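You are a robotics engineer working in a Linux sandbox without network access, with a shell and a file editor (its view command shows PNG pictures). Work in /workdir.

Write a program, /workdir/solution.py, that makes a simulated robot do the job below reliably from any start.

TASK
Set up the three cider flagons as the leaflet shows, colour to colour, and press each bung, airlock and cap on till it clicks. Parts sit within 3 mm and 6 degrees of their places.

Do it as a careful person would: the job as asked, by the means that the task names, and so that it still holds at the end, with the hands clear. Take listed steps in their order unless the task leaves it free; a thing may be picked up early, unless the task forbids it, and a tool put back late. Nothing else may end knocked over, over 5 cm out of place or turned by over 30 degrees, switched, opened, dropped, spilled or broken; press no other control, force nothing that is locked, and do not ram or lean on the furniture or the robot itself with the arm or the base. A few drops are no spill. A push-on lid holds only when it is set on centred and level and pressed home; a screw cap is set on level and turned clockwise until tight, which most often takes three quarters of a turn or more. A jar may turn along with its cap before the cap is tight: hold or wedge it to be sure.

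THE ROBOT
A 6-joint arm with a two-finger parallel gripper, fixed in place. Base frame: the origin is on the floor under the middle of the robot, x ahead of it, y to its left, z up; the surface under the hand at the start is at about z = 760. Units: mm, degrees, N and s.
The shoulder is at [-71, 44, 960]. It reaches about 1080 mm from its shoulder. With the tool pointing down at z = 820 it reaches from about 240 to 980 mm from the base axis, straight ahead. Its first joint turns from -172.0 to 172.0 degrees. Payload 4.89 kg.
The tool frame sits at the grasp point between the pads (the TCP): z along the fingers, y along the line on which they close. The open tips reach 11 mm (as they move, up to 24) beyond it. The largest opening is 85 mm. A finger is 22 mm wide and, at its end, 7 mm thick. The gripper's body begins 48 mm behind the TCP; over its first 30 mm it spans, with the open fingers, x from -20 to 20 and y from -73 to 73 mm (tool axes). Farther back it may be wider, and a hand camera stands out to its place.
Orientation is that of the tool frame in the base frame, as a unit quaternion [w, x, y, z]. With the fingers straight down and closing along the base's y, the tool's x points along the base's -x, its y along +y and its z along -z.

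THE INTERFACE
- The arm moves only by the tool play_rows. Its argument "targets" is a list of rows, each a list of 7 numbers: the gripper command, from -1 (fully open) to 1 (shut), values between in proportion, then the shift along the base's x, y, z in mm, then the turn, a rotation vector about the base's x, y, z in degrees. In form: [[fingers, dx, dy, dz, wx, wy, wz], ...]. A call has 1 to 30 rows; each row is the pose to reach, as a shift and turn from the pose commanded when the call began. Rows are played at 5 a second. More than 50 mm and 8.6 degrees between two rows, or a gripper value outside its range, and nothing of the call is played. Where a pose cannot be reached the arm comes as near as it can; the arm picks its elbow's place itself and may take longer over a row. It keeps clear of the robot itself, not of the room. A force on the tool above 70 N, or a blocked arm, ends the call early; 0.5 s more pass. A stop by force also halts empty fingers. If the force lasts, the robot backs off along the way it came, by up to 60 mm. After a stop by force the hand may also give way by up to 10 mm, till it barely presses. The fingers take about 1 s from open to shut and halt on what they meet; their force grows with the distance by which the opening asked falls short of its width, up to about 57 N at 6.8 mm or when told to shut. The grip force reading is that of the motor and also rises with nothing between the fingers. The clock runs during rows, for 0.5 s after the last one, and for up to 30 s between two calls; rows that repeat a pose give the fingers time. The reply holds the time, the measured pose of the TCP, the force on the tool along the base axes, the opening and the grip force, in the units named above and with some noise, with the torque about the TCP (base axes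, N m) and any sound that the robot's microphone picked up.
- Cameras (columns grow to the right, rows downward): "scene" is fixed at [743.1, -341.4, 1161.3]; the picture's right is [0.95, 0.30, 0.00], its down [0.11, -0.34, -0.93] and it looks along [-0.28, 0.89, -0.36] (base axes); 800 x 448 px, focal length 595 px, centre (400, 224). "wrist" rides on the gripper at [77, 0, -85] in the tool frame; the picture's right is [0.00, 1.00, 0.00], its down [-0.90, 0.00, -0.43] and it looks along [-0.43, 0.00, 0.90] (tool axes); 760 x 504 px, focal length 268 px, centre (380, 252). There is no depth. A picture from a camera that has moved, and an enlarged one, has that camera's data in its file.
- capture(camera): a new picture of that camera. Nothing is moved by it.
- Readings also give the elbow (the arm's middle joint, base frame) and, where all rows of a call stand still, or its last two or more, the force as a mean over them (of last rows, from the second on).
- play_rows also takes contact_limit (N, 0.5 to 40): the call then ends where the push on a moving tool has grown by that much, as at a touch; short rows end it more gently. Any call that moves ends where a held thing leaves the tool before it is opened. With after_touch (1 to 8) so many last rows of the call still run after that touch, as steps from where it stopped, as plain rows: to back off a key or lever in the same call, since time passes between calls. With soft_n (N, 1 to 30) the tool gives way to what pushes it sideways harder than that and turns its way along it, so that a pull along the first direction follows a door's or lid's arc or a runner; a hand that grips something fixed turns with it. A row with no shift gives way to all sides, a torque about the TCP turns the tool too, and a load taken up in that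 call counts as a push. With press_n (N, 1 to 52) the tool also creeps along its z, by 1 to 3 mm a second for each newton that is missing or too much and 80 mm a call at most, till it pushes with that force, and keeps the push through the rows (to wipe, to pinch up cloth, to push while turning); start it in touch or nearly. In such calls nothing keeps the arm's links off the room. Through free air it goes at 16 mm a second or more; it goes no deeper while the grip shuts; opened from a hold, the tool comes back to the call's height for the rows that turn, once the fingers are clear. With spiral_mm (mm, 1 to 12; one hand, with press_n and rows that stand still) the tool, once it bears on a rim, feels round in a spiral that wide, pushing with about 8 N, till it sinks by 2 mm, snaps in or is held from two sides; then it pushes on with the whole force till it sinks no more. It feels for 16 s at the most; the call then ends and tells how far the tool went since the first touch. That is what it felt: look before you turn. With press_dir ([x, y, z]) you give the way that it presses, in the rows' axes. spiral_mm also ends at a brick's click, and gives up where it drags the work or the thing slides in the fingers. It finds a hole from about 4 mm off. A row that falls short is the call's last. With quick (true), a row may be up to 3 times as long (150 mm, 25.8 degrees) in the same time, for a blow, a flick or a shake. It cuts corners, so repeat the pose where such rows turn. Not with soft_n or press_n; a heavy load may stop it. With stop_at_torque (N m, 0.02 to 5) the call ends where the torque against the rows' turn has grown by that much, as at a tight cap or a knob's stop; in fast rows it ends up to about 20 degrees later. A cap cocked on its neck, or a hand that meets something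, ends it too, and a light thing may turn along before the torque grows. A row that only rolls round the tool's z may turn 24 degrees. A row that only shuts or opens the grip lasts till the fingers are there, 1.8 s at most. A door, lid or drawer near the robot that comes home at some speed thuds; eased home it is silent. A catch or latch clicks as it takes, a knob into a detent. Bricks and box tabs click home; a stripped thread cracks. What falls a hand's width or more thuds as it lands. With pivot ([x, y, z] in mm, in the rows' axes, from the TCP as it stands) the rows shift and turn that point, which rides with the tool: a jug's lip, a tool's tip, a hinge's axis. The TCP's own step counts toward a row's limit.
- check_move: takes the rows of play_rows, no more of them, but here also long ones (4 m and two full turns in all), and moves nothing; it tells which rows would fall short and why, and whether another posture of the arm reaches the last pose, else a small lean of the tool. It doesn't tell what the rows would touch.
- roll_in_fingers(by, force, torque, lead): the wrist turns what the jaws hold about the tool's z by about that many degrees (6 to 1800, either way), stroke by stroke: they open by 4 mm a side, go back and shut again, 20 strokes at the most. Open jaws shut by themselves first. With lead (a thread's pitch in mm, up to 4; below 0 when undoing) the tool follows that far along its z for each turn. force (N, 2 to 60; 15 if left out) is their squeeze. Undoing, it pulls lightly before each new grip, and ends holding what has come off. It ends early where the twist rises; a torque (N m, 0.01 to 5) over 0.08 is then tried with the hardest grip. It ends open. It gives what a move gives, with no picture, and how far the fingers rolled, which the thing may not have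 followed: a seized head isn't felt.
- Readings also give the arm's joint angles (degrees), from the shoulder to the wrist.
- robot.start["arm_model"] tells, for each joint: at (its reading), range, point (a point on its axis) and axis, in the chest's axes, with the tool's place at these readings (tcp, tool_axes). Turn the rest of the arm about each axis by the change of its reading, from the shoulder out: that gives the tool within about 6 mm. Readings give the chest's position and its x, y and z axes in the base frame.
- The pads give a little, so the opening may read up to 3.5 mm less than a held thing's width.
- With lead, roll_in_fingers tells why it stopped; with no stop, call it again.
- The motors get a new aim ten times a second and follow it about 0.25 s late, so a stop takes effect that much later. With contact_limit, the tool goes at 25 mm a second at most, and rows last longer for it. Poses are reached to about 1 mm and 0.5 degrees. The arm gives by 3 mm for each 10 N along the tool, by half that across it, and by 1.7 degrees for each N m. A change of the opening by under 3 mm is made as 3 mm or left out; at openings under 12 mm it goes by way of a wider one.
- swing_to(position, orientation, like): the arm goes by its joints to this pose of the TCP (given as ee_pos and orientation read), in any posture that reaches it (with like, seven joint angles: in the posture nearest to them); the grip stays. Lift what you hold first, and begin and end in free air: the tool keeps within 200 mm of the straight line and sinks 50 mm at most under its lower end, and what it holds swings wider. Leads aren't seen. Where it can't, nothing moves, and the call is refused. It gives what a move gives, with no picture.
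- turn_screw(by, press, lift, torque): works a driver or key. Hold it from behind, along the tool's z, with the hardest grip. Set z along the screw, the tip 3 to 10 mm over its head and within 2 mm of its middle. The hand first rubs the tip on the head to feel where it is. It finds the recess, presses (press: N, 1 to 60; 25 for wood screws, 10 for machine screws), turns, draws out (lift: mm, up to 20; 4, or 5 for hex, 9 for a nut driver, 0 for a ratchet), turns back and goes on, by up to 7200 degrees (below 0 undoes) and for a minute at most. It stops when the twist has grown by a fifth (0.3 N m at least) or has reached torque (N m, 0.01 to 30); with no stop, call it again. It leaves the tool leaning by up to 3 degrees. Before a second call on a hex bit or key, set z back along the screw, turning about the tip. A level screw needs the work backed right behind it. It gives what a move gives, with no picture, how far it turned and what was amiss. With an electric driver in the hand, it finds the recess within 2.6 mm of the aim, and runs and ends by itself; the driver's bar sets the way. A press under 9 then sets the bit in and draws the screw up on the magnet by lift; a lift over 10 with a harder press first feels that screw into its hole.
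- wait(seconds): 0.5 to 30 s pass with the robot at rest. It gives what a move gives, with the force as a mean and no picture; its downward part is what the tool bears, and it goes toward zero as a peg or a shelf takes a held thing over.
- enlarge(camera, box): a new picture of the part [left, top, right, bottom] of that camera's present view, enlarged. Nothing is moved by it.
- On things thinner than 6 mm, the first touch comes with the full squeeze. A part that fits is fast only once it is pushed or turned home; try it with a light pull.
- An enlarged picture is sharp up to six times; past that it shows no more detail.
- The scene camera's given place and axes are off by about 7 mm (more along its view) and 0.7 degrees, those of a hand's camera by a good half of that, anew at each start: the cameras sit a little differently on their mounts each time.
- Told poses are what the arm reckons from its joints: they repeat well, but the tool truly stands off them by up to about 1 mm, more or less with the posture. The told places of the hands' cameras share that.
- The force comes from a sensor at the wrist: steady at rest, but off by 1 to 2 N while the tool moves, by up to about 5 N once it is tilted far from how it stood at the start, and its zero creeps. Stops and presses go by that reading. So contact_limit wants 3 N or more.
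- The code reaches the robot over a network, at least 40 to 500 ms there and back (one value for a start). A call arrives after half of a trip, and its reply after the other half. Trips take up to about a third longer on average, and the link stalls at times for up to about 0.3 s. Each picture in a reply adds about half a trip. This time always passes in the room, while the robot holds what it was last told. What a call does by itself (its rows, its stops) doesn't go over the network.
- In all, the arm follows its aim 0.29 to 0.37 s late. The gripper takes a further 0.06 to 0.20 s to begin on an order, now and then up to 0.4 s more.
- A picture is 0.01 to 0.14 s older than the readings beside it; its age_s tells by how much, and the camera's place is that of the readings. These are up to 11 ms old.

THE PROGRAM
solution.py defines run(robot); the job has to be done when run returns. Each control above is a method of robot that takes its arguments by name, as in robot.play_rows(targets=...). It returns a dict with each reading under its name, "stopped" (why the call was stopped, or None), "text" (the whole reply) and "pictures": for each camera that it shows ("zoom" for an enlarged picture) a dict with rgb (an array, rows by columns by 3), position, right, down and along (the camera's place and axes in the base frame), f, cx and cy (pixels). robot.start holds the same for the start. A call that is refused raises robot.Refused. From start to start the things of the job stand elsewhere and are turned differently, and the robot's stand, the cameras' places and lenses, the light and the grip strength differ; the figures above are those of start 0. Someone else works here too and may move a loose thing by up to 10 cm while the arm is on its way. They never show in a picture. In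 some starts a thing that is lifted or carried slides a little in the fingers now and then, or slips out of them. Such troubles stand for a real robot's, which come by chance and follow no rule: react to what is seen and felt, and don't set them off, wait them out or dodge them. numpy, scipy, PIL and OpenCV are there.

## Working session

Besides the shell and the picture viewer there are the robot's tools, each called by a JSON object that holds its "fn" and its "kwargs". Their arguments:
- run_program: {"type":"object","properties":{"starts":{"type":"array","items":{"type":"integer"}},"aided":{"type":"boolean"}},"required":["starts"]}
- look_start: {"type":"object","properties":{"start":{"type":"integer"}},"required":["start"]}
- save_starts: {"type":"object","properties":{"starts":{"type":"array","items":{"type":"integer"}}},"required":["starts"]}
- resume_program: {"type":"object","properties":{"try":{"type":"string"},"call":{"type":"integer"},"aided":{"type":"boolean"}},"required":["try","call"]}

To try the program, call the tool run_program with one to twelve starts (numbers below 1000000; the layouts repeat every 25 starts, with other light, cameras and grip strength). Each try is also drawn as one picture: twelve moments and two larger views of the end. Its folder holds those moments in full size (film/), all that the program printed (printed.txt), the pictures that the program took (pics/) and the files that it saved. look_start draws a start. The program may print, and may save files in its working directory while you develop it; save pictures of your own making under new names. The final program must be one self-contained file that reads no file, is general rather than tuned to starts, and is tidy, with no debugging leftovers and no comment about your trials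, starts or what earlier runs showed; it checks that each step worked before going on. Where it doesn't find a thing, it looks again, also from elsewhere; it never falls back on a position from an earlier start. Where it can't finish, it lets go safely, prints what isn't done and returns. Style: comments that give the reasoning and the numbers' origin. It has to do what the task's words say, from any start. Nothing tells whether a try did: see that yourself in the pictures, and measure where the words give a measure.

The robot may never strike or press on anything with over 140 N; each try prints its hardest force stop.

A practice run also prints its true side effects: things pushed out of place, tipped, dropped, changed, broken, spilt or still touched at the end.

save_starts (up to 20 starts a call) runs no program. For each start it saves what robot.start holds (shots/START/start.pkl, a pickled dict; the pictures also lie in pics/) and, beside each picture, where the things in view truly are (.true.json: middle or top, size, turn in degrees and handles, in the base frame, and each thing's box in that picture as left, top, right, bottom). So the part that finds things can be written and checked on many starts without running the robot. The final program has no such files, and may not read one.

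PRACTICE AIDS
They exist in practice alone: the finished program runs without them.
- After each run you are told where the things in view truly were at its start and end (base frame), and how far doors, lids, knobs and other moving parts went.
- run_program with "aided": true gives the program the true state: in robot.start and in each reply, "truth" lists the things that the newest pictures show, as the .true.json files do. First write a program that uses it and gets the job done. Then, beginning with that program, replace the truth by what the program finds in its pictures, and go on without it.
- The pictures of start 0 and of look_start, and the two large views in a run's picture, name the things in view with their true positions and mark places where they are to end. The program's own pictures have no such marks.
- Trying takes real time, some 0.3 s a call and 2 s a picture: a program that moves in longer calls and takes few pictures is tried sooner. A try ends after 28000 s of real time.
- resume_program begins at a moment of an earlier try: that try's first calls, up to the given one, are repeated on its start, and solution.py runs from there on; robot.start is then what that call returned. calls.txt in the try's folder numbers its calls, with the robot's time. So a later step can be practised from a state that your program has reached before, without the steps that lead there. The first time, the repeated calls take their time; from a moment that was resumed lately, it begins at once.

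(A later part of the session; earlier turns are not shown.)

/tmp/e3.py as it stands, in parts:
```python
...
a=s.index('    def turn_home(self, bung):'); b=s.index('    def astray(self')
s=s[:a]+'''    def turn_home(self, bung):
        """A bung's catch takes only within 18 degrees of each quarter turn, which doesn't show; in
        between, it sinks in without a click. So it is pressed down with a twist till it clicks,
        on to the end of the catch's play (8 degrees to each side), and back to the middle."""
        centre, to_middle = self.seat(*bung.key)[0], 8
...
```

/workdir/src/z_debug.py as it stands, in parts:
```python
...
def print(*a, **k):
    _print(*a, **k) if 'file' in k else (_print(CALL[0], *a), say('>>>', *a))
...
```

{"fn": "run_program", "kwargs": {"starts": [401,409,423,400,403,404,405,407,411,412,413,416]}}

```text
start 401: the program ran to its end; ended at 1806 s after 894 calls; force stops 0; side effects: none; picture: runs/051_start401/film.png
truly, at the start (base frame, mm): stoneware flagon middle [613.0, 686.0, 807.0], turned -80.0 degrees; stoneware flagon middle [817.0, 671.0, 807.0], turned -69.0 degrees; stoneware flagon middle [432.0, 661.0, 807.0], turned -129.0 degrees; bung middle [732.0, 550.0, 753.0], turned 52.0 degrees; airlock middle [535.0, 415.0, 756.0], turned -68.0 degrees; dust cap middle [652.0, 113.0, 746.0], turned -93.0 degrees; bung middle [412.0, 473.0, 753.0], turned 85.0 degrees; airlock middle [663.0, 316.0, 762.0], turned 148.0 degrees; dust cap middle [447.0, 269.0, 746.0], turned -94.0 degrees; bung middle [756.0, 454.0, 753.0], turned -10.0 degrees; airlock middle [673.0, 253.0, 756.0], turned 95.0 degrees; dust cap middle [468.0, 384.0, 746.0], turned -98.0 degrees; airlock stand middle [668.0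, 215.0, 755.0], turned -90.0 degrees; cheese mould middle [558.0, 68.0, 771.0], turned -90.0 degrees
truly, at the end (base frame, mm): stoneware flagon middle [658.0, 544.0, 813.0], turned -88.0 degrees; stoneware flagon middle [658.0, 436.0, 813.0], turned -90.0 degrees; stoneware flagon middle [657.0, 328.0, 813.0], turned -89.0 degrees; bung middle [658.0, 544.0, 881.0], turned 4.0 degrees; airlock middle [658.0, 544.0, 907.0], turned 161.0 degrees; dust cap middle [658.0, 544.0, 940.0], turned -113.0 degrees; bung middle [658.0, 436.0, 881.0], turned 91.0 degrees; airlock middle [658.0, 436.0, 907.0], turned -34.0 degrees; dust cap middle [658.0, 436.0, 940.0], turned -139.0 degrees; bung middle [657.0, 328.0, 881.0], turned -176.0 degrees; airlock middle [657.0, 328.0, 907.0], turned -24.0 degrees; dust cap middle [657.0, 328.0, 940.0], turned -53.0 degrees; cider flagons leaflet middle [890.0, 383.0, 873.0], turned -90.0 degrees
truly, parts that move: left balance pan turns from -10 (shut) to 10 (open) degrees: 0 at the start, 0 to 0 on the way, 0 at the end
Trying again: the red bung has to be laid better first
Trying again: the red bung has slid too far in the fingers
Trying again: stopped in row 7: the held thing left the tool; the commanded pose is now the measured one
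All three flagons are set up.

start 409: the program ran to its end; ended at 1786 s after 828 calls; force stops 0; side effects: none; picture: runs/051_start409/film.png
truly, at the start (base frame, mm): stoneware flagon middle [509.0, 702.0, 807.0], turned 10.0 degrees; stoneware flagon middle [619.0, 810.0, 807.0], turned 140.0 degrees; stoneware flagon middle [382.0, 561.0, 807.0], turned -8.0 degrees; bung middle [804.0, 541.0, 753.0], turned 174.0 degrees; airlock middle [735.0, 588.0, 760.0], turned 25.0 degrees; dust cap middle [520.0, 351.0, 746.0], turned 66.0 degrees; bung middle [634.0, 381.0, 753.0], turned 31.0 degrees; airlock middle [784.0, 466.0, 763.0], turned 174.0 degrees; dust cap middle [632.0, 294.0, 746.0], turned 94.0 degrees; bung middle [569.0, 442.0, 753.0], turned -68.0 degrees; airlock middle [772.0, 255.0, 756.0], turned 141.0 degrees; dust cap middle [486.0, 437.0, 746.0], turned 158.0 degrees
truly, at the end (base frame, mm): stoneware flagon middle [612.0, 602.0, 813.0], turned -43.0 degrees; stoneware flagon middle [687.0, 526.0, 813.0], turned -46.0 degrees; stoneware flagon middle [764.0, 450.0, 813.0], turned -43.0 degrees; bung middle [612.0, 602.0, 881.0], turned -44.0 degrees; airlock middle [612.0, 602.0, 907.0], turned 144.0 degrees; dust cap middle [612.0, 602.0, 940.0], turned 67.0 degrees; bung middle [687.0, 526.0, 881.0], turned -45.0 degrees; airlock middle [687.0, 526.0, 907.0], turned -156.0 degrees; dust cap middle [687.0, 526.0, 940.0], turned 49.0 degrees; bung middle [764.0, 450.0, 881.0], turned -43.0 degrees; airlock middle [764.0, 450.0, 907.0], turned -166.0 degrees; dust cap middle [764.0, 450.0, 940.0], turned 9.0 degrees; airlock stand middle [850.0, 377.0, 755.0], turned -45.0 degrees
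truly, parts that move: left balance pan turns from -10 (shut) to 10 (open) degrees: 0 at the start, 0 to 0 on the way, 0 at the end
All three flagons are set up.

start 423: the program ran to its end; ended at 1576 s after 774 calls; force stops 0; side effects: none; picture: runs/051_start423/film.png
truly, at the start (base frame, mm): stoneware flagon middle [782.0, 271.0, 807.0], turned 96.0 degrees; stoneware flagon middle [914.0, 251.0, 807.0], turned -76.0 degrees; stoneware flagon middle [594.0, 219.0, 807.0], turned -128.0 degrees; bung middle [901.0, -17.0, 753.0], turned 30.0 degrees; airlock middle [915.0, 73.0, 756.0], turned -96.0 degrees; dust cap middle [650.0, -11.0, 746.0], turned 167.0 degrees; bung middle [690.0, 209.0, 753.0], turned -139.0 degrees; airlock middle [821.0, -87.0, 781.0], turned -37.0 degrees; dust cap middle [559.0, -22.0, 746.0], turned 34.0 degrees; bung middle [642.0, -122.0, 753.0], turned 125.0 degrees; airlock middle [795.0, -9.0, 763.0], turned -50.0 degrees; dust cap middle [619.0, 52.0, 746.0], turned 100.0 degrees; quince middle [680.0, 415.0, 801.0], turned -1.0 degrees; apple middle [560.0, 421.0, 791.0], turned 170.0 degrees; apple middle [470.0, 420.0, 792.0], turned 85.0 degrees; apple middle [380.0, 422.0, 793.0], turned 162.0 degrees
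truly, at the end (base frame, mm): stoneware flagon middle [808.0, 92.0, 813.0], turned -92.0 degrees; stoneware flagon middle [809.0, -15.0, 813.0], turned -89.0 degrees; stoneware flagon middle [808.0, -123.0, 813.0], turned -91.0 degrees; bung middle [808.0, 92.0, 881.0], turned -1.0 degrees; airlock middle [808.0, 92.0, 907.0], turned -68.0 degrees; dust cap middle [808.0, 92.0, 940.0], turned -86.0 degrees; bung middle [809.0, -15.0, 881.0], turned -179.0 degrees; airlock middle [809.0, -15.0, 907.0], turned -30.0 degrees; dust cap middle [809.0, -15.0, 940.0], turned 34.0 degrees; bung middle [808.0, -123.0, 881.0], turned 92.0 degrees; airlock middle [808.0, -123.0, 907.0], turned -98.0 degrees; dust cap middle [808.0, -123.0, 940.0], turned -93.0 degrees
truly, parts that move: left balance pan turns from -10 (shut) to 10 (open) degrees: 0 at the start, 0 to 0 on the way, 0 at the end; right balance pan turns from -10 (shut) to 10 (open) degrees: 0 at the start, 0 to 0 on the way, 0 at the end
Trying again: the yellow flagon is no longer where it was seen
All three flagons are set up.

start 400: the program ran to its end; ended at 1758 s after 892 calls; force stops 0; side effects: none; picture: runs/051_start400/film.png
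truly, at the start (base frame, mm): stoneware flagon middle [369.0, 611.0, 807.0], turned -30.0 degrees; stoneware flagon middle [467.0, 716.0, 807.0], turned -61.0 degrees; stoneware flagon middle [387.0, 336.0, 807.0], turned 125.0 degrees; bung middle [563.0, 225.0, 753.0], turned -35.0 degrees; airlock middle [482.0, 212.0, 756.0], turned -30.0 degrees; dust cap middle [496.0, 302.0, 746.0], turned 50.0 degrees; bung middle [554.0, 659.0, 753.0], turned -140.0 degrees; airlock middle [538.0, 443.0, 782.0], turned -22.0 degrees; dust cap middle [643.0, 195.0, 746.0], turned -136.0 degrees; bung middle [619.0, 617.0, 753.0], turned -109.0 degrees; airlock middle [599.0, 583.0, 756.0], turned 46.0 degrees; dust cap middle [413.0, 472.0, 746.0], turned -5.0 degrees; apple middle [-30.0, 496.0, 793.0], turned -153.0 degrees; apple middle [35.0, 559.0, 792.0], turned 130.0 degrees; apple middle [98.0, 623.0, 791.0], turned -145.0 degrees; right balance pan middle [-18.0, 760.0, 877.0], turned to 0.0 degrees (shut -10.0, open 10.0)
truly, at the end (base frame, mm): stoneware flagon middle [504.0, 567.0, 813.0], turned -45.0 degrees; stoneware flagon middle [581.0, 491.0, 813.0], turned -45.0 degrees; stoneware flagon middle [657.0, 414.0, 813.0], turned -44.0 degrees; bung middle [504.0, 567.0, 881.0], turned -134.0 degrees; airlock middle [504.0, 567.0, 907.0], turned 120.0 degrees; dust cap middle [504.0, 567.0, 940.0], turned -160.0 degrees; bung middle [581.0, 491.0, 881.0], turned 135.0 degrees; airlock middle [581.0, 491.0, 907.0], turned -173.0 degrees; dust cap middle [581.0, 491.0, 940.0], turned -166.0 degrees; bung middle [657.0, 414.0, 881.0], turned -135.0 degrees; airlock middle [657.0, 414.0, 907.0], turned -36.0 degrees; dust cap middle [657.0, 414.0, 940.0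], turned -5.0 degrees
truly, parts that move: right balance pan turns from -10 (shut) to 10 (open) degrees: 0 at the start, 0 to 0 on the way, 0 at the end; left balance pan turns from -10 (shut) to 10 (open) degrees: 0 at the start, 0 to 0 on the way, 0 at the end
Trying again: the red flagon is no longer where it was seen
Trying again: the blue flagon does not find its way in
Trying again: stopped in row 4: the held thing left the tool; the commanded pose is now the measured one
All three flagons are set up.

start 403: the program ran to its end; ended at 1487 s after 742 calls; force stops 1, the hardest at 70 N; side effects: none; picture: runs/051_start403/film.png
truly, at the start (base frame, mm): stoneware flagon middle [502.0, 720.0, 807.0], turned -4.0 degrees; stoneware flagon middle [594.0, 843.0, 807.0], turned -130.0 degrees; stoneware flagon middle [324.0, 557.0, 807.0], turned -1.0 degrees; bung middle [745.0, 295.0, 753.0], turned -57.0 degrees; airlock middle [592.0, 376.0, 756.0], turned -177.0 degrees; dust cap middle [689.0, 339.0, 746.0], turned -11.0 degrees; bung middle [400.0, 472.0, 753.0], turned -47.0 degrees; airlock middle [451.0, 489.0, 756.0], turned -151.0 degrees; dust cap middle [894.0, 309.0, 746.0], turned -173.0 degrees; bung middle [783.0, 552.0, 753.0], turned 7.0 degrees; airlock middle [613.0, 417.0, 756.0], turned -142.0 degrees; dust cap middle [680.0, 206.0, 746.0], turned -178.0 degrees; cheese mould middle [884.0, 139.0, 771.0], turned -45.0 degrees; cheese mould middle [841.0, 231.0, 771.0], turned -45.0 degrees
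truly, at the end (base frame, mm): stoneware flagon middle [576.0, 637.0, 813.0], turned -45.0 degrees; stoneware flagon middle [652.0, 560.0, 813.0], turned -43.0 degrees; stoneware flagon middle [728.0, 484.0, 813.0], turned -45.0 degrees; bung middle [576.0, 637.0, 881.0], turned -134.0 degrees; airlock middle [576.0, 637.0, 907.0], turned 0.0 degrees; dust cap middle [576.0, 637.0, 940.0], turned -54.0 degrees; bung middle [652.0, 560.0, 881.0], turned -131.0 degrees; airlock middle [652.0, 560.0, 907.0], turned -81.0 degrees; dust cap middle [652.0, 560.0, 940.0], turned 61.0 degrees; bung middle [728.0, 484.0, 881.0], turned 136.0 degrees; airlock middle [728.0, 484.0, 907.0], turned 58.0 degrees; dust cap middle [728.0, 484.0, 940.0], turned 137.0 degrees
truly, parts that move: left balance pan turns from -10 (shut) to 10 (open) degrees: 0 at the start, 0 to 0 on the way, 0 at the end
Trying again: the yellow cap is no longer where it was seen
All three flagons are set up.

start 404: the program ran to its end; ended at 1745 s after 820 calls; force stops 0; side effects: none; picture: runs/051_start404/film.png
truly, at the start (base frame, mm): stoneware flagon middle [473.0, 612.0, 807.0], turned 13.0 degrees; stoneware flagon middle [575.0, 745.0, 807.0], turned 122.0 degrees; stoneware flagon middle [338.0, 369.0, 807.0], turned -20.0 degrees; bung middle [680.0, 264.0, 753.0], turned 126.0 degrees; airlock middle [901.0, 339.0, 756.0], turned 70.0 degrees; dust cap middle [469.0, 319.0, 746.0], turned -93.0 degrees; bung middle [723.0, 569.0, 753.0], turned -164.0 degrees; airlock middle [569.0, 349.0, 756.0], turned -120.0 degrees; dust cap middle [711.0, 184.0, 746.0], turned 177.0 degrees; bung middle [466.0, 482.0, 753.0], turned -148.0 degrees; airlock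 middle [598.0, 174.0, 756.0], turned 16.0 degrees; dust cap middle [808.0, 490.0, 746.0], turned 146.0 degrees; apple middle [41.0, 496.0, 793.0], turned -153.0 degrees; apple middle [106.0, 559.0, 792.0], turned 130.0 degrees; apple middle [169.0, 623.0, 791.0], turned -145.0 degrees; quince middle [258.0, 704.0, 801.0], turned 44.0 degrees
truly, at the end (base frame, mm): stoneware flagon middle [575.0, 566.0, 813.0], turned -44.0 degrees; stoneware flagon middle [653.0, 490.0, 813.0], turned -44.0 degrees; stoneware flagon middle [728.0, 415.0, 813.0], turned -44.0 degrees; bung middle [575.0, 566.0, 881.0], turned -133.0 degrees; airlock middle [575.0, 566.0, 907.0], turned 165.0 degrees; dust cap middle [575.0, 566.0, 940.0], turned -153.0 degrees; bung middle [653.0, 490.0, 881.0], turned 47.0 degrees; airlock middle [653.0, 490.0, 907.0], turned -120.0 degrees; dust cap middle [653.0, 490.0, 940.0], turned 147.0 degrees; bung middle [728.0, 415.0, 881.0], turned -133.0 degrees; airlock middle [728.0, 415.0, 907.0], turned -60.0 degrees; dust cap middle [728.0, 415.0, 940.0], turned -169.0 degrees
truly, parts that move: right balance pan turns from -10 (shut) to 10 (open) degrees: 0 at the start, 0 to 0 on the way, 0 at the end; left balance pan turns from -10 (shut) to 10 (open) degrees: 0 at the start, 0 to 0 on the way, 0 at the end
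Trying again: the yellow flagon does not find its way in
All three flagons are set up.

start 405: the program ran to its end; ended at 1711 s after 784 calls; force stops 0; side effects: none; picture: runs/051_start405/film.png
truly, at the start (base frame, mm): stoneware flagon middle [508.0, 695.0, 807.0], turned -36.0 degrees; stoneware flagon middle [661.0, 695.0, 807.0], turned 137.0 degrees; stoneware flagon middle [474.0, 566.0, 807.0], turned 138.0 degrees; bung middle [357.0, 573.0, 753.0], turned -132.0 degrees; airlock middle [661.0, 376.0, 756.0], turned -147.0 degrees; dust cap middle [561.0, 423.0, 746.0], turned 40.0 degrees; bung middle [482.0, 431.0, 753.0], turned 87.0 degrees; airlock middle [661.0, 196.0, 756.0], turned -98.0 degrees; dust cap middle [512.0, 330.0, 746.0], turned -171.0 degrees; bung middle [416.0, 404.0, 753.0], turned 113.0 degrees; airlock middle [987.0, 379.0, 756.0], turned -164.0 degrees; dust cap middle [631.0, 358.0, 746.0], turned -108.0 degrees; apple middle [141.0, 594.0, 792.0], turned 130.0 degrees; apple middle [204.0, 659.0, 791.0], turned -145.0 degrees
truly, at the end (base frame, mm): stoneware flagon middle [612.0, 602.0, 813.0], turned -43.0 degrees; stoneware flagon middle [689.0, 525.0, 813.0], turned -44.0 degrees; stoneware flagon middle [766.0, 449.0, 813.0], turned -43.0 degrees; bung middle [612.0, 602.0, 881.0], turned -131.0 degrees; airlock middle [612.0, 602.0, 907.0], turned 162.0 degrees; dust cap middle [612.0, 602.0, 940.0], turned 41.0 degrees; bung middle [689.0, 525.0, 881.0], turned 47.0 degrees; airlock middle [689.0, 525.0, 907.0], turned -65.0 degrees; dust cap middle [689.0, 525.0, 940.0], turned 132.0 degrees; bung middle [766.0, 449.0, 881.0], turned 139.0 degrees; airlock middle [766.0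, 449.0, 907.0], turned -69.0 degrees; dust cap middle [766.0, 449.0, 940.0], turned 101.0 degrees; airlock stand middle [851.0, 377.0, 755.0], turned -45.0 degrees
truly, parts that move: left balance pan turns from -10 (shut) to 10 (open) degrees: 0 at the start, 0 to 0 on the way, 0 at the end; right balance pan turns from -10 (shut) to 10 (open) degrees: 0 at the start, 0 to 0 on the way, 0 at the end; balance beam turns from 0 (shut) to 8 (open) degrees: -0 at the start, -0 to -0 on the way, -0 at the end
Trying again: stopped in row 7: the held thing left the tool; the commanded pose is now the measured one
All three flagons are set up.

start 407: the program ran to its end; ended at 1600 s after 744 calls; force stops 0; side effects: none; picture: runs/051_start407/film.png
truly, at the start (base frame, mm): stoneware flagon middle [718.0, 182.0, 807.0], turned 169.0 degrees; stoneware flagon middle [1014.0, 175.0, 807.0], turned 140.0 degrees; stoneware flagon middle [526.0, 163.0, 807.0], turned 129.0 degrees; bung middle [618.0, -17.0, 753.0], turned -111.0 degrees; airlock middle [560.0, -223.0, 756.0], turned -151.0 degrees; dust cap middle [872.0, -202.0, 746.0], turned -12.0 degrees; bung middle [624.0, -116.0, 753.0], turned 83.0 degrees; airlock middle [683.0, -187.0, 764.0], turned -178.0 degrees; dust cap middle [527.0, -18.0, 746.0], turned -31.0 degrees; bung middle [898.0, 151.0, 753.0], turned 68.0 degrees; airlock middle [870.0, -6.0, 756.0], turned 39.0 degrees; dust cap middle [873.0, -110.0, 746.0], turned -8.0 degrees; quince middle [630.0, 365.0, 801.0], turned -1.0 degrees; apple middle [510.0, 371.0, 791.0], turned 170.0 degrees; apple middle [420.0, 370.0, 792.0], turned 85.0 degrees; apple middle [330.0, 372.0, 793.0], turned 162.0 degrees
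truly, at the end (base frame, mm): stoneware flagon middle [758.0, 42.0, 813.0], turned -88.0 degrees; stoneware flagon middle [758.0, -64.0, 813.0], turned -91.0 degrees; stoneware flagon middle [757.0, -173.0, 813.0], turned -90.0 degrees; bung middle [758.0, 42.0, 881.0], turned -88.0 degrees; airlock middle [758.0, 42.0, 907.0], turned 78.0 degrees; dust cap middle [758.0, 42.0, 940.0], turned 63.0 degrees; bung middle [758.0, -64.0, 881.0], turned 90.0 degrees; airlock middle [758.0, -64.0, 907.0], turned -159.0 degrees; dust cap middle [758.0, -64.0, 940.0], turned -31.0 degrees; bung middle [757.0, -173.0, 881.0], turned 91.0 degrees; airlock middle [757.0, -173.0, 907.0], turned -93.0 degrees; dust cap middle [757.0, -173.0, 940.0], turned 67.0 degrees
truly, parts that move: right balance pan turns from -10 (shut) to 10 (open) degrees: 0 at the start, 0 to 0 on the way, 0 at the end; left balance pan turns from -10 (shut) to 10 (open) degrees: 0 at the start, 0 to 0 on the way, 0 at the end; balance beam turns from 0 (shut) to 8 (open) degrees: -0 at the start, -0 to -0 on the way, -0 at the end
Trying again: the yellow flagon is no longer where it was seen
All three flagons are set up.

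start 411: the program ran to its end; ended at 1683 s after 699 calls; force stops 0; side effects: none; picture: runs/051_start411/film.png
truly, at the start (base frame, mm): stoneware flagon middle [217.0, 743.0, 807.0], turned -36.0 degrees; stoneware flagon middle [299.0, 871.0, 807.0], turned 32.0 degrees; stoneware flagon middle [153.0, 562.0, 807.0], turned -58.0 degrees; bung middle [452.0, 779.0, 753.0], turned 132.0 degrees; airlock middle [626.0, 592.0, 756.0], turned -22.0 degrees; dust cap middle [323.0, 540.0, 746.0], turned -130.0 degrees; bung middle [547.0, 686.0, 753.0], turned 72.0 degrees; airlock middle [553.0, 502.0, 775.0], turned 126.0 degrees; dust cap middle [438.0, 390.0, 746.0], turned -133.0 degrees; bung middle [100.0, 633.0, 753.0], turned 30.0 degrees; airlock middle [372.0, 479.0, 756.0], turned -10.0 degrees; dust cap middle [223.0, 484.0, 746.0], turned 110.0 degrees; apple middle [-171.0, 638.0, 793.0], turned -153.0 degrees; apple middle [-107.0, 700.0, 792.0], turned 130.0 degrees; apple middle [-44.0, 765.0, 791.0], turned -145.0 degrees; right balance pan middle [-159.0, 901.0, 877.0], turned to 0.0 degrees (shut -10.0, open 10.0)
truly, at the end (base frame, mm): stoneware flagon middle [363.0, 709.0, 813.0], turned -45.0 degrees; stoneware flagon middle [440.0, 633.0, 813.0], turned -45.0 degrees; stoneware flagon middle [517.0, 557.0, 813.0], turned -43.0 degrees; bung middle [363.0, 709.0, 881.0], turned 135.0 degrees; airlock middle [363.0, 709.0, 907.0], turned -120.0 degrees; dust cap middle [363.0, 709.0, 940.0], turned -160.0 degrees; bung middle [440.0, 633.0, 881.0], turned 138.0 degrees; airlock middle [440.0, 633.0, 907.0], turned -18.0 degrees; dust cap middle [440.0, 633.0, 940.0], turned 17.0 degrees; bung middle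 [517.0, 557.0, 881.0], turned 138.0 degrees; airlock middle [517.0, 557.0, 907.0], turned -45.0 degrees; dust cap middle [517.0, 557.0, 940.0], turned -100.0 degrees; quince middle [46.0, 845.0, 801.0], turned 44.0 degrees
truly, parts that move: right balance pan turns from -10 (shut) to 10 (open) degrees: 0 at the start, 0 to 0 on the way, 0 at the end; balance beam turns from 0 (shut) to 8 (open) degrees: -0 at the start, -0 to -0 on the way, -0 at the end; left balance pan turns from -10 (shut) to 10 (open) degrees: 0 at the start, 0 to 0 on the way, 0 at the end
All three flagons are set up.

start 412: the program ran to its end; ended at 1604 s after 830 calls; force stops 1, the hardest at 70 N; side effects: none; picture: runs/051_start412/film.png
truly, at the start (base frame, mm): stoneware flagon middle [425.0, 677.0, 807.0], turned 81.0 degrees; stoneware flagon middle [558.0, 792.0, 807.0], turned 26.0 degrees; stoneware flagon middle [327.0, 537.0, 807.0], turned -12.0 degrees; bung middle [472.0, 522.0, 753.0], turned 87.0 degrees; airlock middle [558.0, 403.0, 756.0], turned 162.0 degrees; dust cap middle [756.0, 276.0, 746.0], turned 94.0 degrees; bung middle [500.0, 444.0, 753.0], turned 10.0 degrees; airlock middle [634.0, 699.0, 756.0], turned 147.0 degrees; dust cap middle [634.0, 258.0, 746.0], turned 145.0 degrees; bung middle [448.0, 351.0, 753.0], turned 98.0 degrees; airlock middle [893.0, 343.0, 756.0], turned -168.0 degrees; dust cap middle [705.0, 336.0, 746.0], turned -75.0 degrees; airlock stand middle [815.0, 412.0, 755.0], turned -45.0 degrees
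truly, at the end (base frame, mm): stoneware flagon middle [576.0, 638.0, 813.0], turned -45.0 degrees; stoneware flagon middle [652.0, 561.0, 813.0], turned -46.0 degrees; stoneware flagon middle [728.0, 485.0, 813.0], turned -42.0 degrees; bung middle [576.0, 638.0, 881.0], turned -135.0 degrees; airlock middle [576.0, 638.0, 907.0], turned -81.0 degrees; dust cap middle [576.0, 638.0, 940.0], turned -13.0 degrees; bung middle [652.0, 561.0, 881.0], turned -45.0 degrees; airlock middle [652.0, 561.0, 907.0], turned -92.0 degrees; dust cap middle [652.0, 561.0, 940.0], turned 41.0 degrees; bung middle [728.0, 485.0, 881.0], turned -132.0 degrees; airlock middle [728.0, 485.0, 907.0], turned -70.0 degrees; dust cap middle [728.0, 485.0, 940.0], turned 42.0 degrees
truly, parts that move: left balance pan turns from -10 (shut) to 10 (open) degrees: 0 at the start, 0 to 0 on the way, 0 at the end
Trying again: the blue flagon is no longer where it was seen
All three flagons are set up.

start 413: the program ran to its end; ended at 1638 s after 754 calls; force stops 0; side effects: none; picture: runs/051_start413/film.png
truly, at the start (base frame, mm): stoneware flagon middle [456.0, 689.0, 807.0], turned -22.0 degrees; stoneware flagon middle [558.0, 806.0, 807.0], turned -143.0 degrees; stoneware flagon middle [558.0, 454.0, 807.0], turned 126.0 degrees; bung middle [706.0, 340.0, 753.0], turned 135.0 degrees; airlock middle [794.0, 501.0, 781.0], turned 120.0 degrees; dust cap middle [801.0, 316.0, 746.0], turned -155.0 degrees; bung middle [503.0, 577.0, 753.0], turned 15.0 degrees; airlock middle [572.0, 286.0, 756.0], turned 175.0 degrees; dust cap middle [952.0, 429.0, 746.0], turned 146.0 degrees; bung middle [470.0, 487.0, 753.0], turned -93.0 degrees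; airlock middle [811.0, 626.0, 756.0], turned -16.0 degrees; dust cap middle [755.0, 238.0, 746.0], turned -112.0 degrees; apple middle [77.0, 602.0, 793.0], turned -153.0 degrees; apple middle [141.0, 665.0, 792.0], turned 130.0 degrees; apple middle [204.0, 729.0, 791.0], turned -145.0 degrees; right balance pan middle [88.0, 866.0, 877.0], turned to 0.0 degrees (shut -10.0, open 10.0)
truly, at the end (base frame, mm): stoneware flagon middle [611.0, 672.0, 813.0], turned -46.0 degrees; stoneware flagon middle [687.0, 597.0, 813.0], turned -46.0 degrees; stoneware flagon middle [765.0, 518.0, 813.0], turned -43.0 degrees; bung middle [611.0, 672.0, 881.0], turned 47.0 degrees; airlock middle [611.0, 672.0, 907.0], turned 162.0 degrees; dust cap middle [611.0, 672.0, 940.0], turned 40.0 degrees; bung middle [687.0, 597.0, 881.0], turned 135.0 degrees; airlock middle [687.0, 597.0, 907.0], turned -90.0 degrees; dust cap middle [687.0, 597.0, 940.0], turned -124.0 degrees; bung middle [765.0, 518.0, 881.0], turned -134.0 degrees; airlock middle [765.0, 518.0, 907.0], turned -109.0 degrees; dust cap middle [765.0, 518.0, 940.0], turned -37.0 degrees; airlock stand middle [851.0, 448.0, 755.0], turned -45.0 degrees
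truly, parts that move: right balance pan turns from -10 (shut) to 10 (open) degrees: 0 at the start, 0 to 0 on the way, 0 at the end; left balance pan turns from -10 (shut) to 10 (open) degrees: 0 at the start, 0 to 0 on the way, 0 at the end
Trying again: stopped in row 7: the held thing left the tool; the commanded pose is now the measured one
All three flagons are set up.

start 416: the program ran to its end; ended at 1867 s after 863 calls; force stops 0; side effects: none; picture: runs/051_start416/film.png
truly, at the start (base frame, mm): stoneware flagon middle [628.0, 612.0, 807.0], turned -169.0 degrees; stoneware flagon middle [636.0, 497.0, 807.0], turned 169.0 degrees; stoneware flagon middle [621.0, 776.0, 807.0], turned 149.0 degrees; bung middle [535.0, 500.0, 753.0], turned -169.0 degrees; airlock middle [109.0, 692.0, 757.0], turned 162.0 degrees; dust cap middle [461.0, 833.0, 746.0], turned -164.0 degrees; bung middle [232.0, 712.0, 753.0], turned -127.0 degrees; airlock middle [283.0, 593.0, 762.0], turned -90.0 degrees; dust cap middle [230.0, 916.0, 746.0], turned 167.0 degrees; bung middle [336.0, 491.0, 753.0], turned 26.0 degrees; airlock middle [246.0, 789.0, 756.0], turned 55.0 degrees; dust cap middle [323.0, 767.0, 746.0], turned 10.0 degrees; curd middle [-57.0, 594.0, 769.0], turned 180.0 degrees; curd middle [-57.0, 510.0, 769.0], turned 180.0 degrees; curd slate middle [-57.0, 552.0, 744.0], turned 180.0 degrees; cheese mould middle [18.0, 692.0, 771.0], turned 180.0 degrees
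truly, at the end (base frame, mm): stoneware flagon middle [494.0, 593.0, 813.0], turned -179.0 degrees; stoneware flagon middle [385.0, 593.0, 813.0], turned -178.0 degrees; stoneware flagon middle [277.0, 593.0, 813.0], turned -177.0 degrees; bung middle [494.0, 593.0, 881.0], turned 1.0 degrees; airlock middle [494.0, 593.0, 907.0], turned -25.0 degrees; dust cap middle [494.0, 593.0, 940.0], turned 135.0 degrees; bung middle [385.0, 593.0, 881.0], turned -88.0 degrees; airlock middle [385.0, 593.0, 907.0], turned 143.0 degrees; dust cap middle [385.0, 593.0, 940.0], turned 167.0 degrees; bung middle [277.0, 593.0, 881.0], turned 94.0 degrees; airlock middle [277.0, 593.0, 907.0], turned 134.0 degrees; dust cap middle [277.0, 593.0, 940.0], turned 10.0 degrees; cider flagons leaflet middle [333.0, 347.0, 873.0], turned -179.0 degrees; airlock stand middle [142.0, 595.0, 755.0], turned -176.0 degrees
truly, parts that move: left balance pan turns from -10 (shut) to 10 (open) degrees: 0 at the start, 0 to 0 on the way, 0 at the end
Trying again: stopped in row 5: the held thing left the tool; the commanded pose is now the measured one
Trying again: the red flagon is no longer where it was seen
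All three flagons are set up.
```

```bash
cd /workdir
ls runs/051_start400/film | head -20; python - <<'E'
import cv2,glob,numpy as np
ims=[]
for d in sorted(glob.glob('runs/051_*')):
    im=cv2.imread(d+'/film.png'); h,w=im.shape[:2]
    c=im[620:980,0:640]; c=cv2.resize(c,(480,270)); cv2.putText(c,d[-3:],(5,20),0,.7,(255,255,255),2); ims.append(c)
cv2.imwrite('v/a.png',np.vstack([np.hstack(ims[i:i+3]) for i in range(0,12,3)]))
E
```

```text
00_0s.png
01_64s.png
02_130s.png
03_216s.png
04_302s.png
05_425s.png
06_584s.png
07_802s.png
08_1051s.png
09_1300s.png
10_1520s.png
11_1758s.png
```

View /workdir/v/a.png

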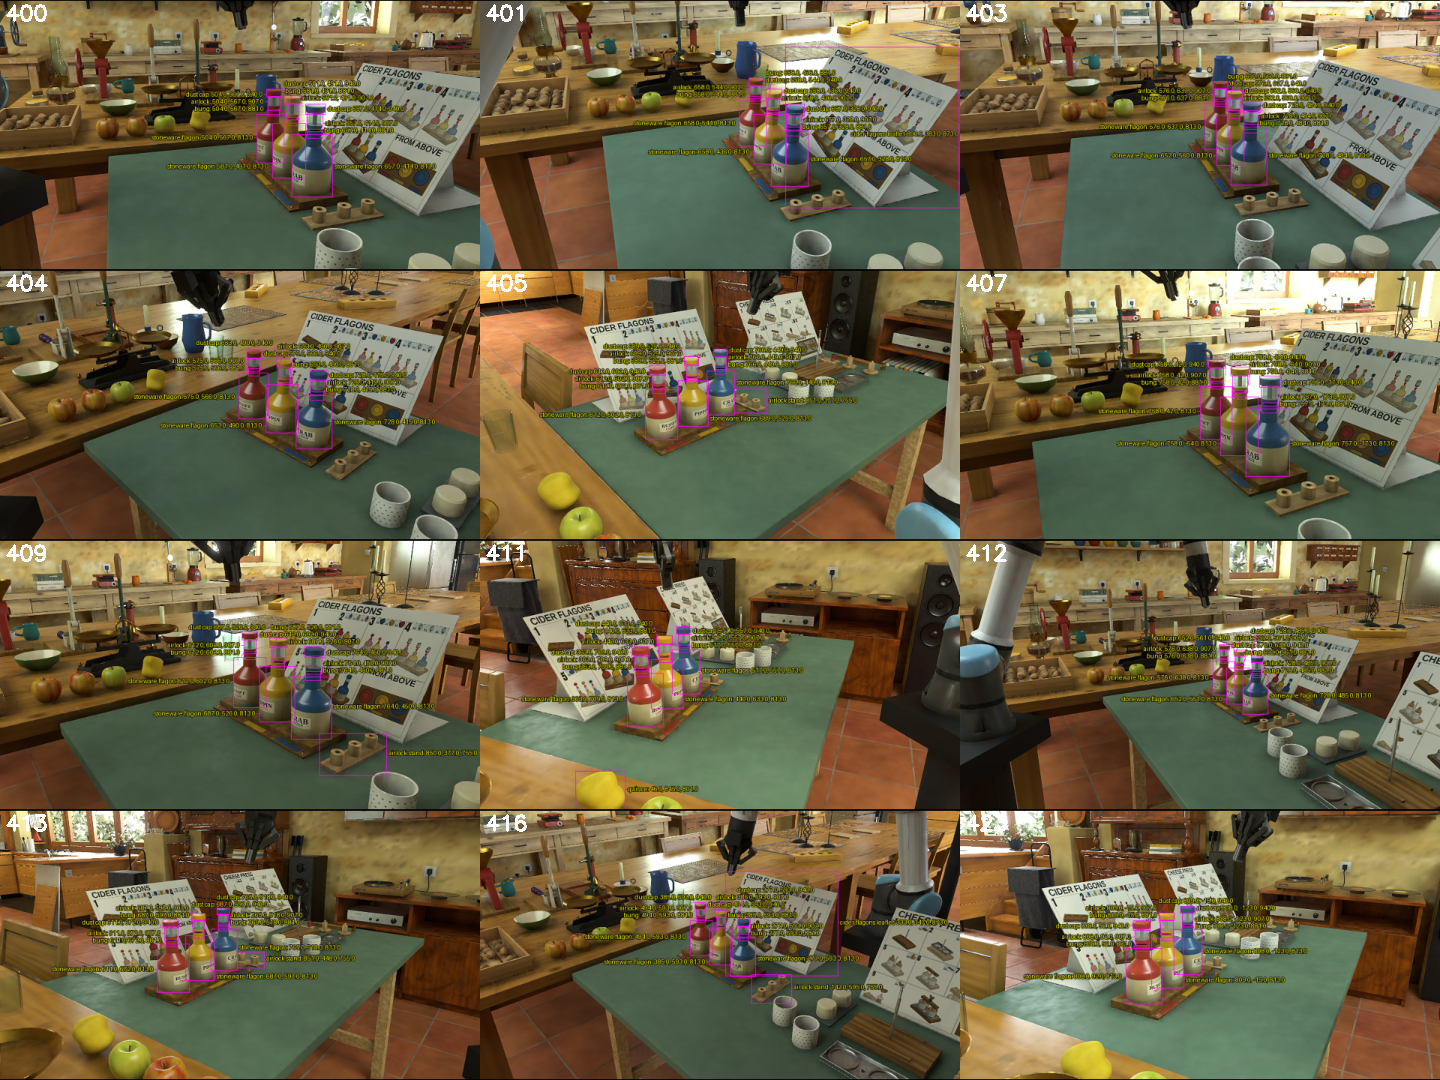

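```bash
cd /workdir; cat zs.py; python - <<'E'
import glob,os,re
for r in ('051_start400','051_start404'):
    fs=sorted(int(os.path.basename(f).split('_')[0]) for f in glob.glob(f'runs/{r}/pics/*.png') if '/000_' not in f)
    calls=[l.split() for l in open(f'runs/{r}/calls.txt')]
    cs=[int(c[0]) for c in calls if c[3]!='play_rows']; m=dict(zip(cs,fs))
    print(r,' '.join({'play_rows':'p','capture':'C','enlarge':'E'}[c[3]]+(str(m[int(c[0])])+'@'+c[0] if c[3]=='enlarge' else '') for c in calls[28:330]).replace('p p','pp').replace('p p','pp'))
E
```

```text
"""zs.py RUN FROM TO [out] : montage of the enlarged pictures between two call numbers"""
import sys,glob,cv2,numpy as np
from PIL import Image
from tools import mont
run,a,b=sys.argv[1],int(sys.argv[2]),int(sys.argv[3])
fs=sorted([(int(f.split('/')[-1].split('_')[0]),f) for f in glob.glob(f'runs/{run}/pics/*_zoom.png')])
ims=[]
for n,f in fs:
    if a<=n<=b:
        im=cv2.resize(np.array(Image.open(f).convert('RGB')),(300,200),interpolation=cv2.INTER_AREA)
        im=np.uint8(255*(im/255)**0.7)
        cv2.putText(im,str(n),(4,18),0,.6,(255,255,255),2); ims.append(im)
mont(ims,sys.argv[4] if len(sys.argv)>4 else 'v/a.png',5)
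051_start400 C E39@30 p C E42@33 ppp E48@37 ppppp E55@43 pp E59@46 pppppp C E69@54 p C E72@57 pp E76@60 ppppp E83@66 ppp E88@70 pppppp C E97@78 p C E101@81 p E103@83 ppp E108@87 p C E111@90 p C E115@93 p C E118@96 p C E121@99 pp E125@102 p E127@104 ppp E132@108 ppppp E138@114 p E141@116 ppppp E147@122 pppppp E155@129 ppppp C E163@136 pp C E167@140 p C E170@143 p C E173@146 p E176@148 ppp E180@152 ppppp E186@158 pp E190@161 pppppp E198@168 pppppp C E206@176 pp C E211@180 p C E214@183 p C E217@186 pp E220@189 pppp E226@194 ppppp E232@200 ppp E237@204 pppppp E244@211 pppppp E252@218 pppppp E259@225 ppppp E266@231 ppppp E272@237 ppppp E278@243 pppppp C E287@251 p C E290@254 pp E293@257 ppp E298@261 ppppp E304@267 p E306@269 pppppp C E315@277 pp C E319@281 ppppppppppp C E333@294 pp C E337@298 p C E340@301 p C E343@304 pp E346@307 ppppp E353@313 pppp E358@318 E359@319 ppppppppppp
051_start404 C E42@30 p C E46@33 pp E50@36 ppppp E57@42 pp E61@45 pppppp C E71@53 p C E75@56 pp E78@59 ppp E83@63 ppppp E90@69 p E93@71 ppppp C E101@78 pp C E105@82 p C E109@85 p C E112@88 p E114@90 ppp E119@94 ppppp E126@100 pp E130@103 ppppp E136@109 p E139@111 ppppp E145@117 pppppp E153@124 ppppp E160@130 ppppp E166@136 ppppppp E175@144 ppppp C E183@151 p C E186@154 pp E190@157 pp E193@160 ppppp E199@166 pp E203@169 pppppp C E211@177 pp C E216@181 p C E219@184 p C E222@187 p E224@189 ppp E229@193 ppppp E235@199 pp E238@202 ppppp E245@208 pppppp C E254@216 pp C E258@220 p C E261@223 p C E264@226 pp E268@229 ppppp E274@235 pp E277@238 E278@239 ppppppppppppppppppppppppppppppp C E313@272 pp C E317@276 ppppppppppppp C E333@291 pp C E338@295 pppppppppp C E350@307 pp C E354@311 p C E358@314 pp C E362@318 pppp E367@323 ppppp E374@329 p
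```

```bash
cd /workdir && python zs.py 051_start400 226 306 v/a.png && python zs.py 051_start404 119 203 v/b.png
```

```text
(no output)
```

View /workdir/v/a.png

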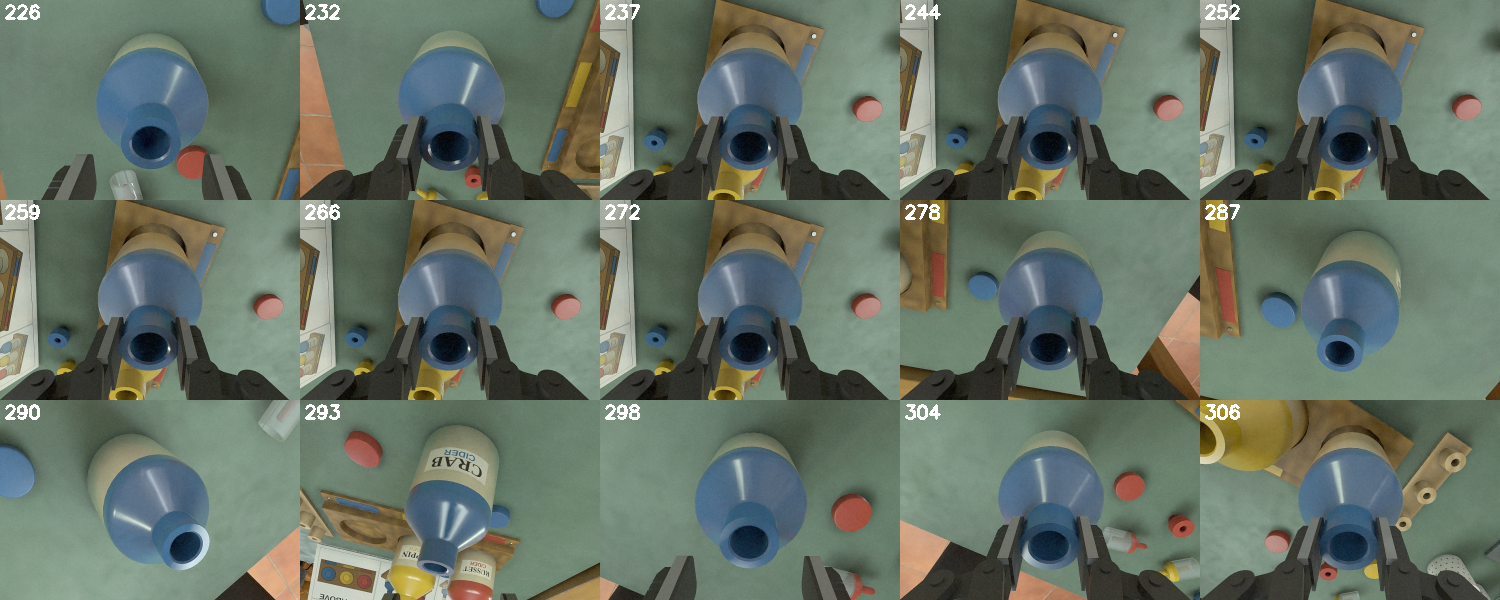

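View /workdir/v/b.png

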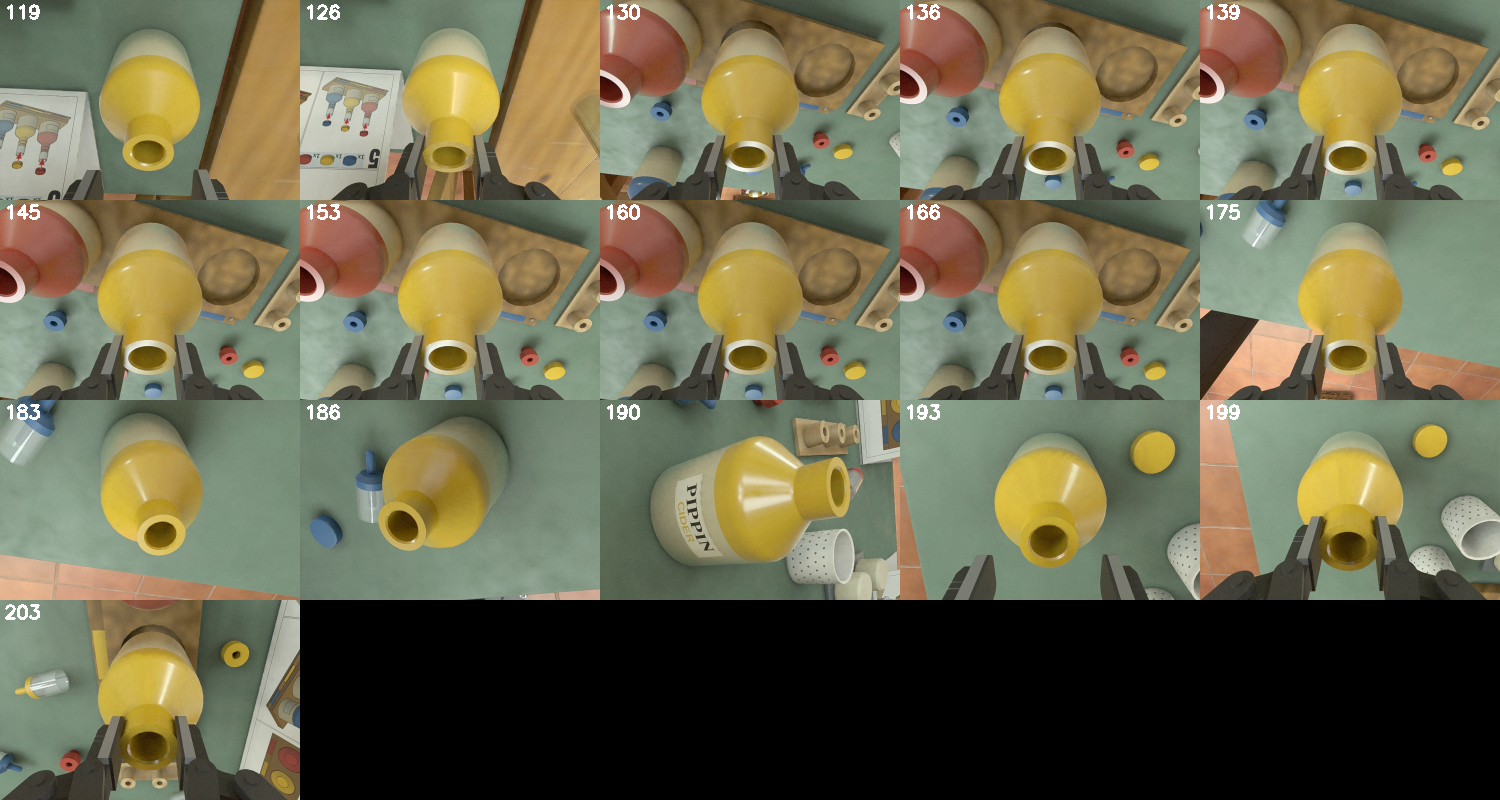

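```bash
cd /workdir && sed -n '203,244p' runs/051_start400/calls.txt | awk '{printf "%s:%s%s ", $1,$2,substr($4,1,1)}'; echo; sed -n '102,146p' runs/051_start404/calls.txt | awk '{printf "%s:%s%s ", $1,$2,substr($4,1,1)}'; echo; grep -h "sunk to" -B1 runs/0{27,28,31,34,39}_*/say.txt | grep -B1 -E "sunk.*gap 3[34]\.[0-9] *$" | grep sunk | awk '{print $5}' | sort -n | uniq -c | awk '{printf "%s x%s, ",$2,$1}'
cat > solution.py <<'E'
import numpy as np
def run(robot):
    s=robot.start; print({k:s.get(k) for k in ('ee_pos','orientation','force','wrist_torque','finger_gap','stopped')})
    def show():
        o=robot.capture(camera='scene'); o2=robot.capture(camera='wrist')
        print([(t['centre'],t['tilt'],t['yaw']) for t in o2['truth'] if 'flagon' in t['name'] and 'leaf' not in t['name']])
    show()
    o=robot.wait(seconds=0.5); g=1-2*22/85
    for i in range(7):
        o=robot.play_rows(targets=[[g,0,0,-1.5,0,0,0]]*4)
        print(o['ee_pos'],o.get('mean force'),o['wrist_torque'])
    show()
E
```

```text
203:455.4p 204:455.5e 205:457.6p 206:458.7p 207:461.0p 208:462.7p 209:464.1p 210:466.6p 211:466.7e 212:468.8p 213:469.9p 214:472.4p 215:474.1p 216:475.5p 217:478.0p 218:478.1e 219:480.2p 220:481.3p 221:483.5p 222:485.1p 223:486.6p 224:489.1p 225:489.2e 226:491.3p 227:493.4p 228:495.1p 229:496.5p 230:499.0p 231:499.1e 232:501.2p 233:503.2p 234:504.9p 235:506.3p 236:508.8p 237:508.9e 238:511.1p 239:513.6p 240:515.3p 241:516.8p 242:522.5p 243:522.6e 244:524.6p 
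102:267.2p 103:267.4e 104:269.8p 105:272.3p 106:274.1p 107:275.8p 108:278.4p 109:278.6e 110:281.9p 111:282.1e 112:284.4p 113:286.9p 114:288.7p 115:290.3p 116:293.0p 117:293.2e 118:295.5p 119:296.8p 120:299.1p 121:300.9p 122:302.6p 123:305.2p 124:305.4e 125:307.8p 126:310.2p 127:312.2p 128:313.8p 129:316.4p 130:316.6e 131:319.0p 132:321.2p 133:323.1p 134:324.7p 135:327.3p 136:327.5e 137:329.8p 138:331.1p 139:333.6p 140:335.4p 141:337.0p 142:342.0p 143:345.3p 144:345.5e 145:347.6p 146:351.1p 
-1.9 x1, -0.9 x2, -0.7 x1, -0.6 x2, -0.5 x2, -0.4 x2, -0.3 x3, -0.2 x5, -0.1 x9, -0.0 x4, 0.1 x4, 0.2 x9, 0.3 x8, 0.4 x11, 0.5 x4, 0.6 x7, 0.7 x8, 0.8 x3, 0.9 x4, 1.1 x1, 1.2 x1, 1.7 x1, 5.7 x1, 6.1 x2, 6.9 x2, 7.3 x1, 7.4 x1, 7.5 x1, 7.6 x1, 7.7 x1, 8.3 x2, 8.4 x1, 8.5 x1, 9.2 x1, 9.5 x1, 14.1 x1, 
```

```bash
cd /workdir; cat > solution.py <<'E'
import numpy as np
def run(robot):
    s=robot.start; print({k:s.get(k) for k in ('ee_pos','orientation','force','wrist_torque','finger_gap','stopped')})
    def show():
        o2=robot.capture(camera='wrist')
        print([(t['centre'],t['tilt'],t['yaw']) for t in o2['truth'] if 'flagon' in t['name'] and 'leaf' not in t['name']])
    show()
    g=1-2*22/85
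    o=robot.play_rows(targets=[[g,0,0,-4,0,0,0]]*4); f0=np.array(o.get('mean force') or o['force'])
    for i in range(15):
        o=robot.play_rows(targets=[[g,0,0,-1.5,0,0,0]]*4); f=np.array(o.get('mean force') or o['force'])-f0
        print(o['ee_pos'],f.round(1),o['wrist_torque'])
        if i in (5,9): show()
        if f[2]>25: break
    show()
E
```

```text
(no output)
```

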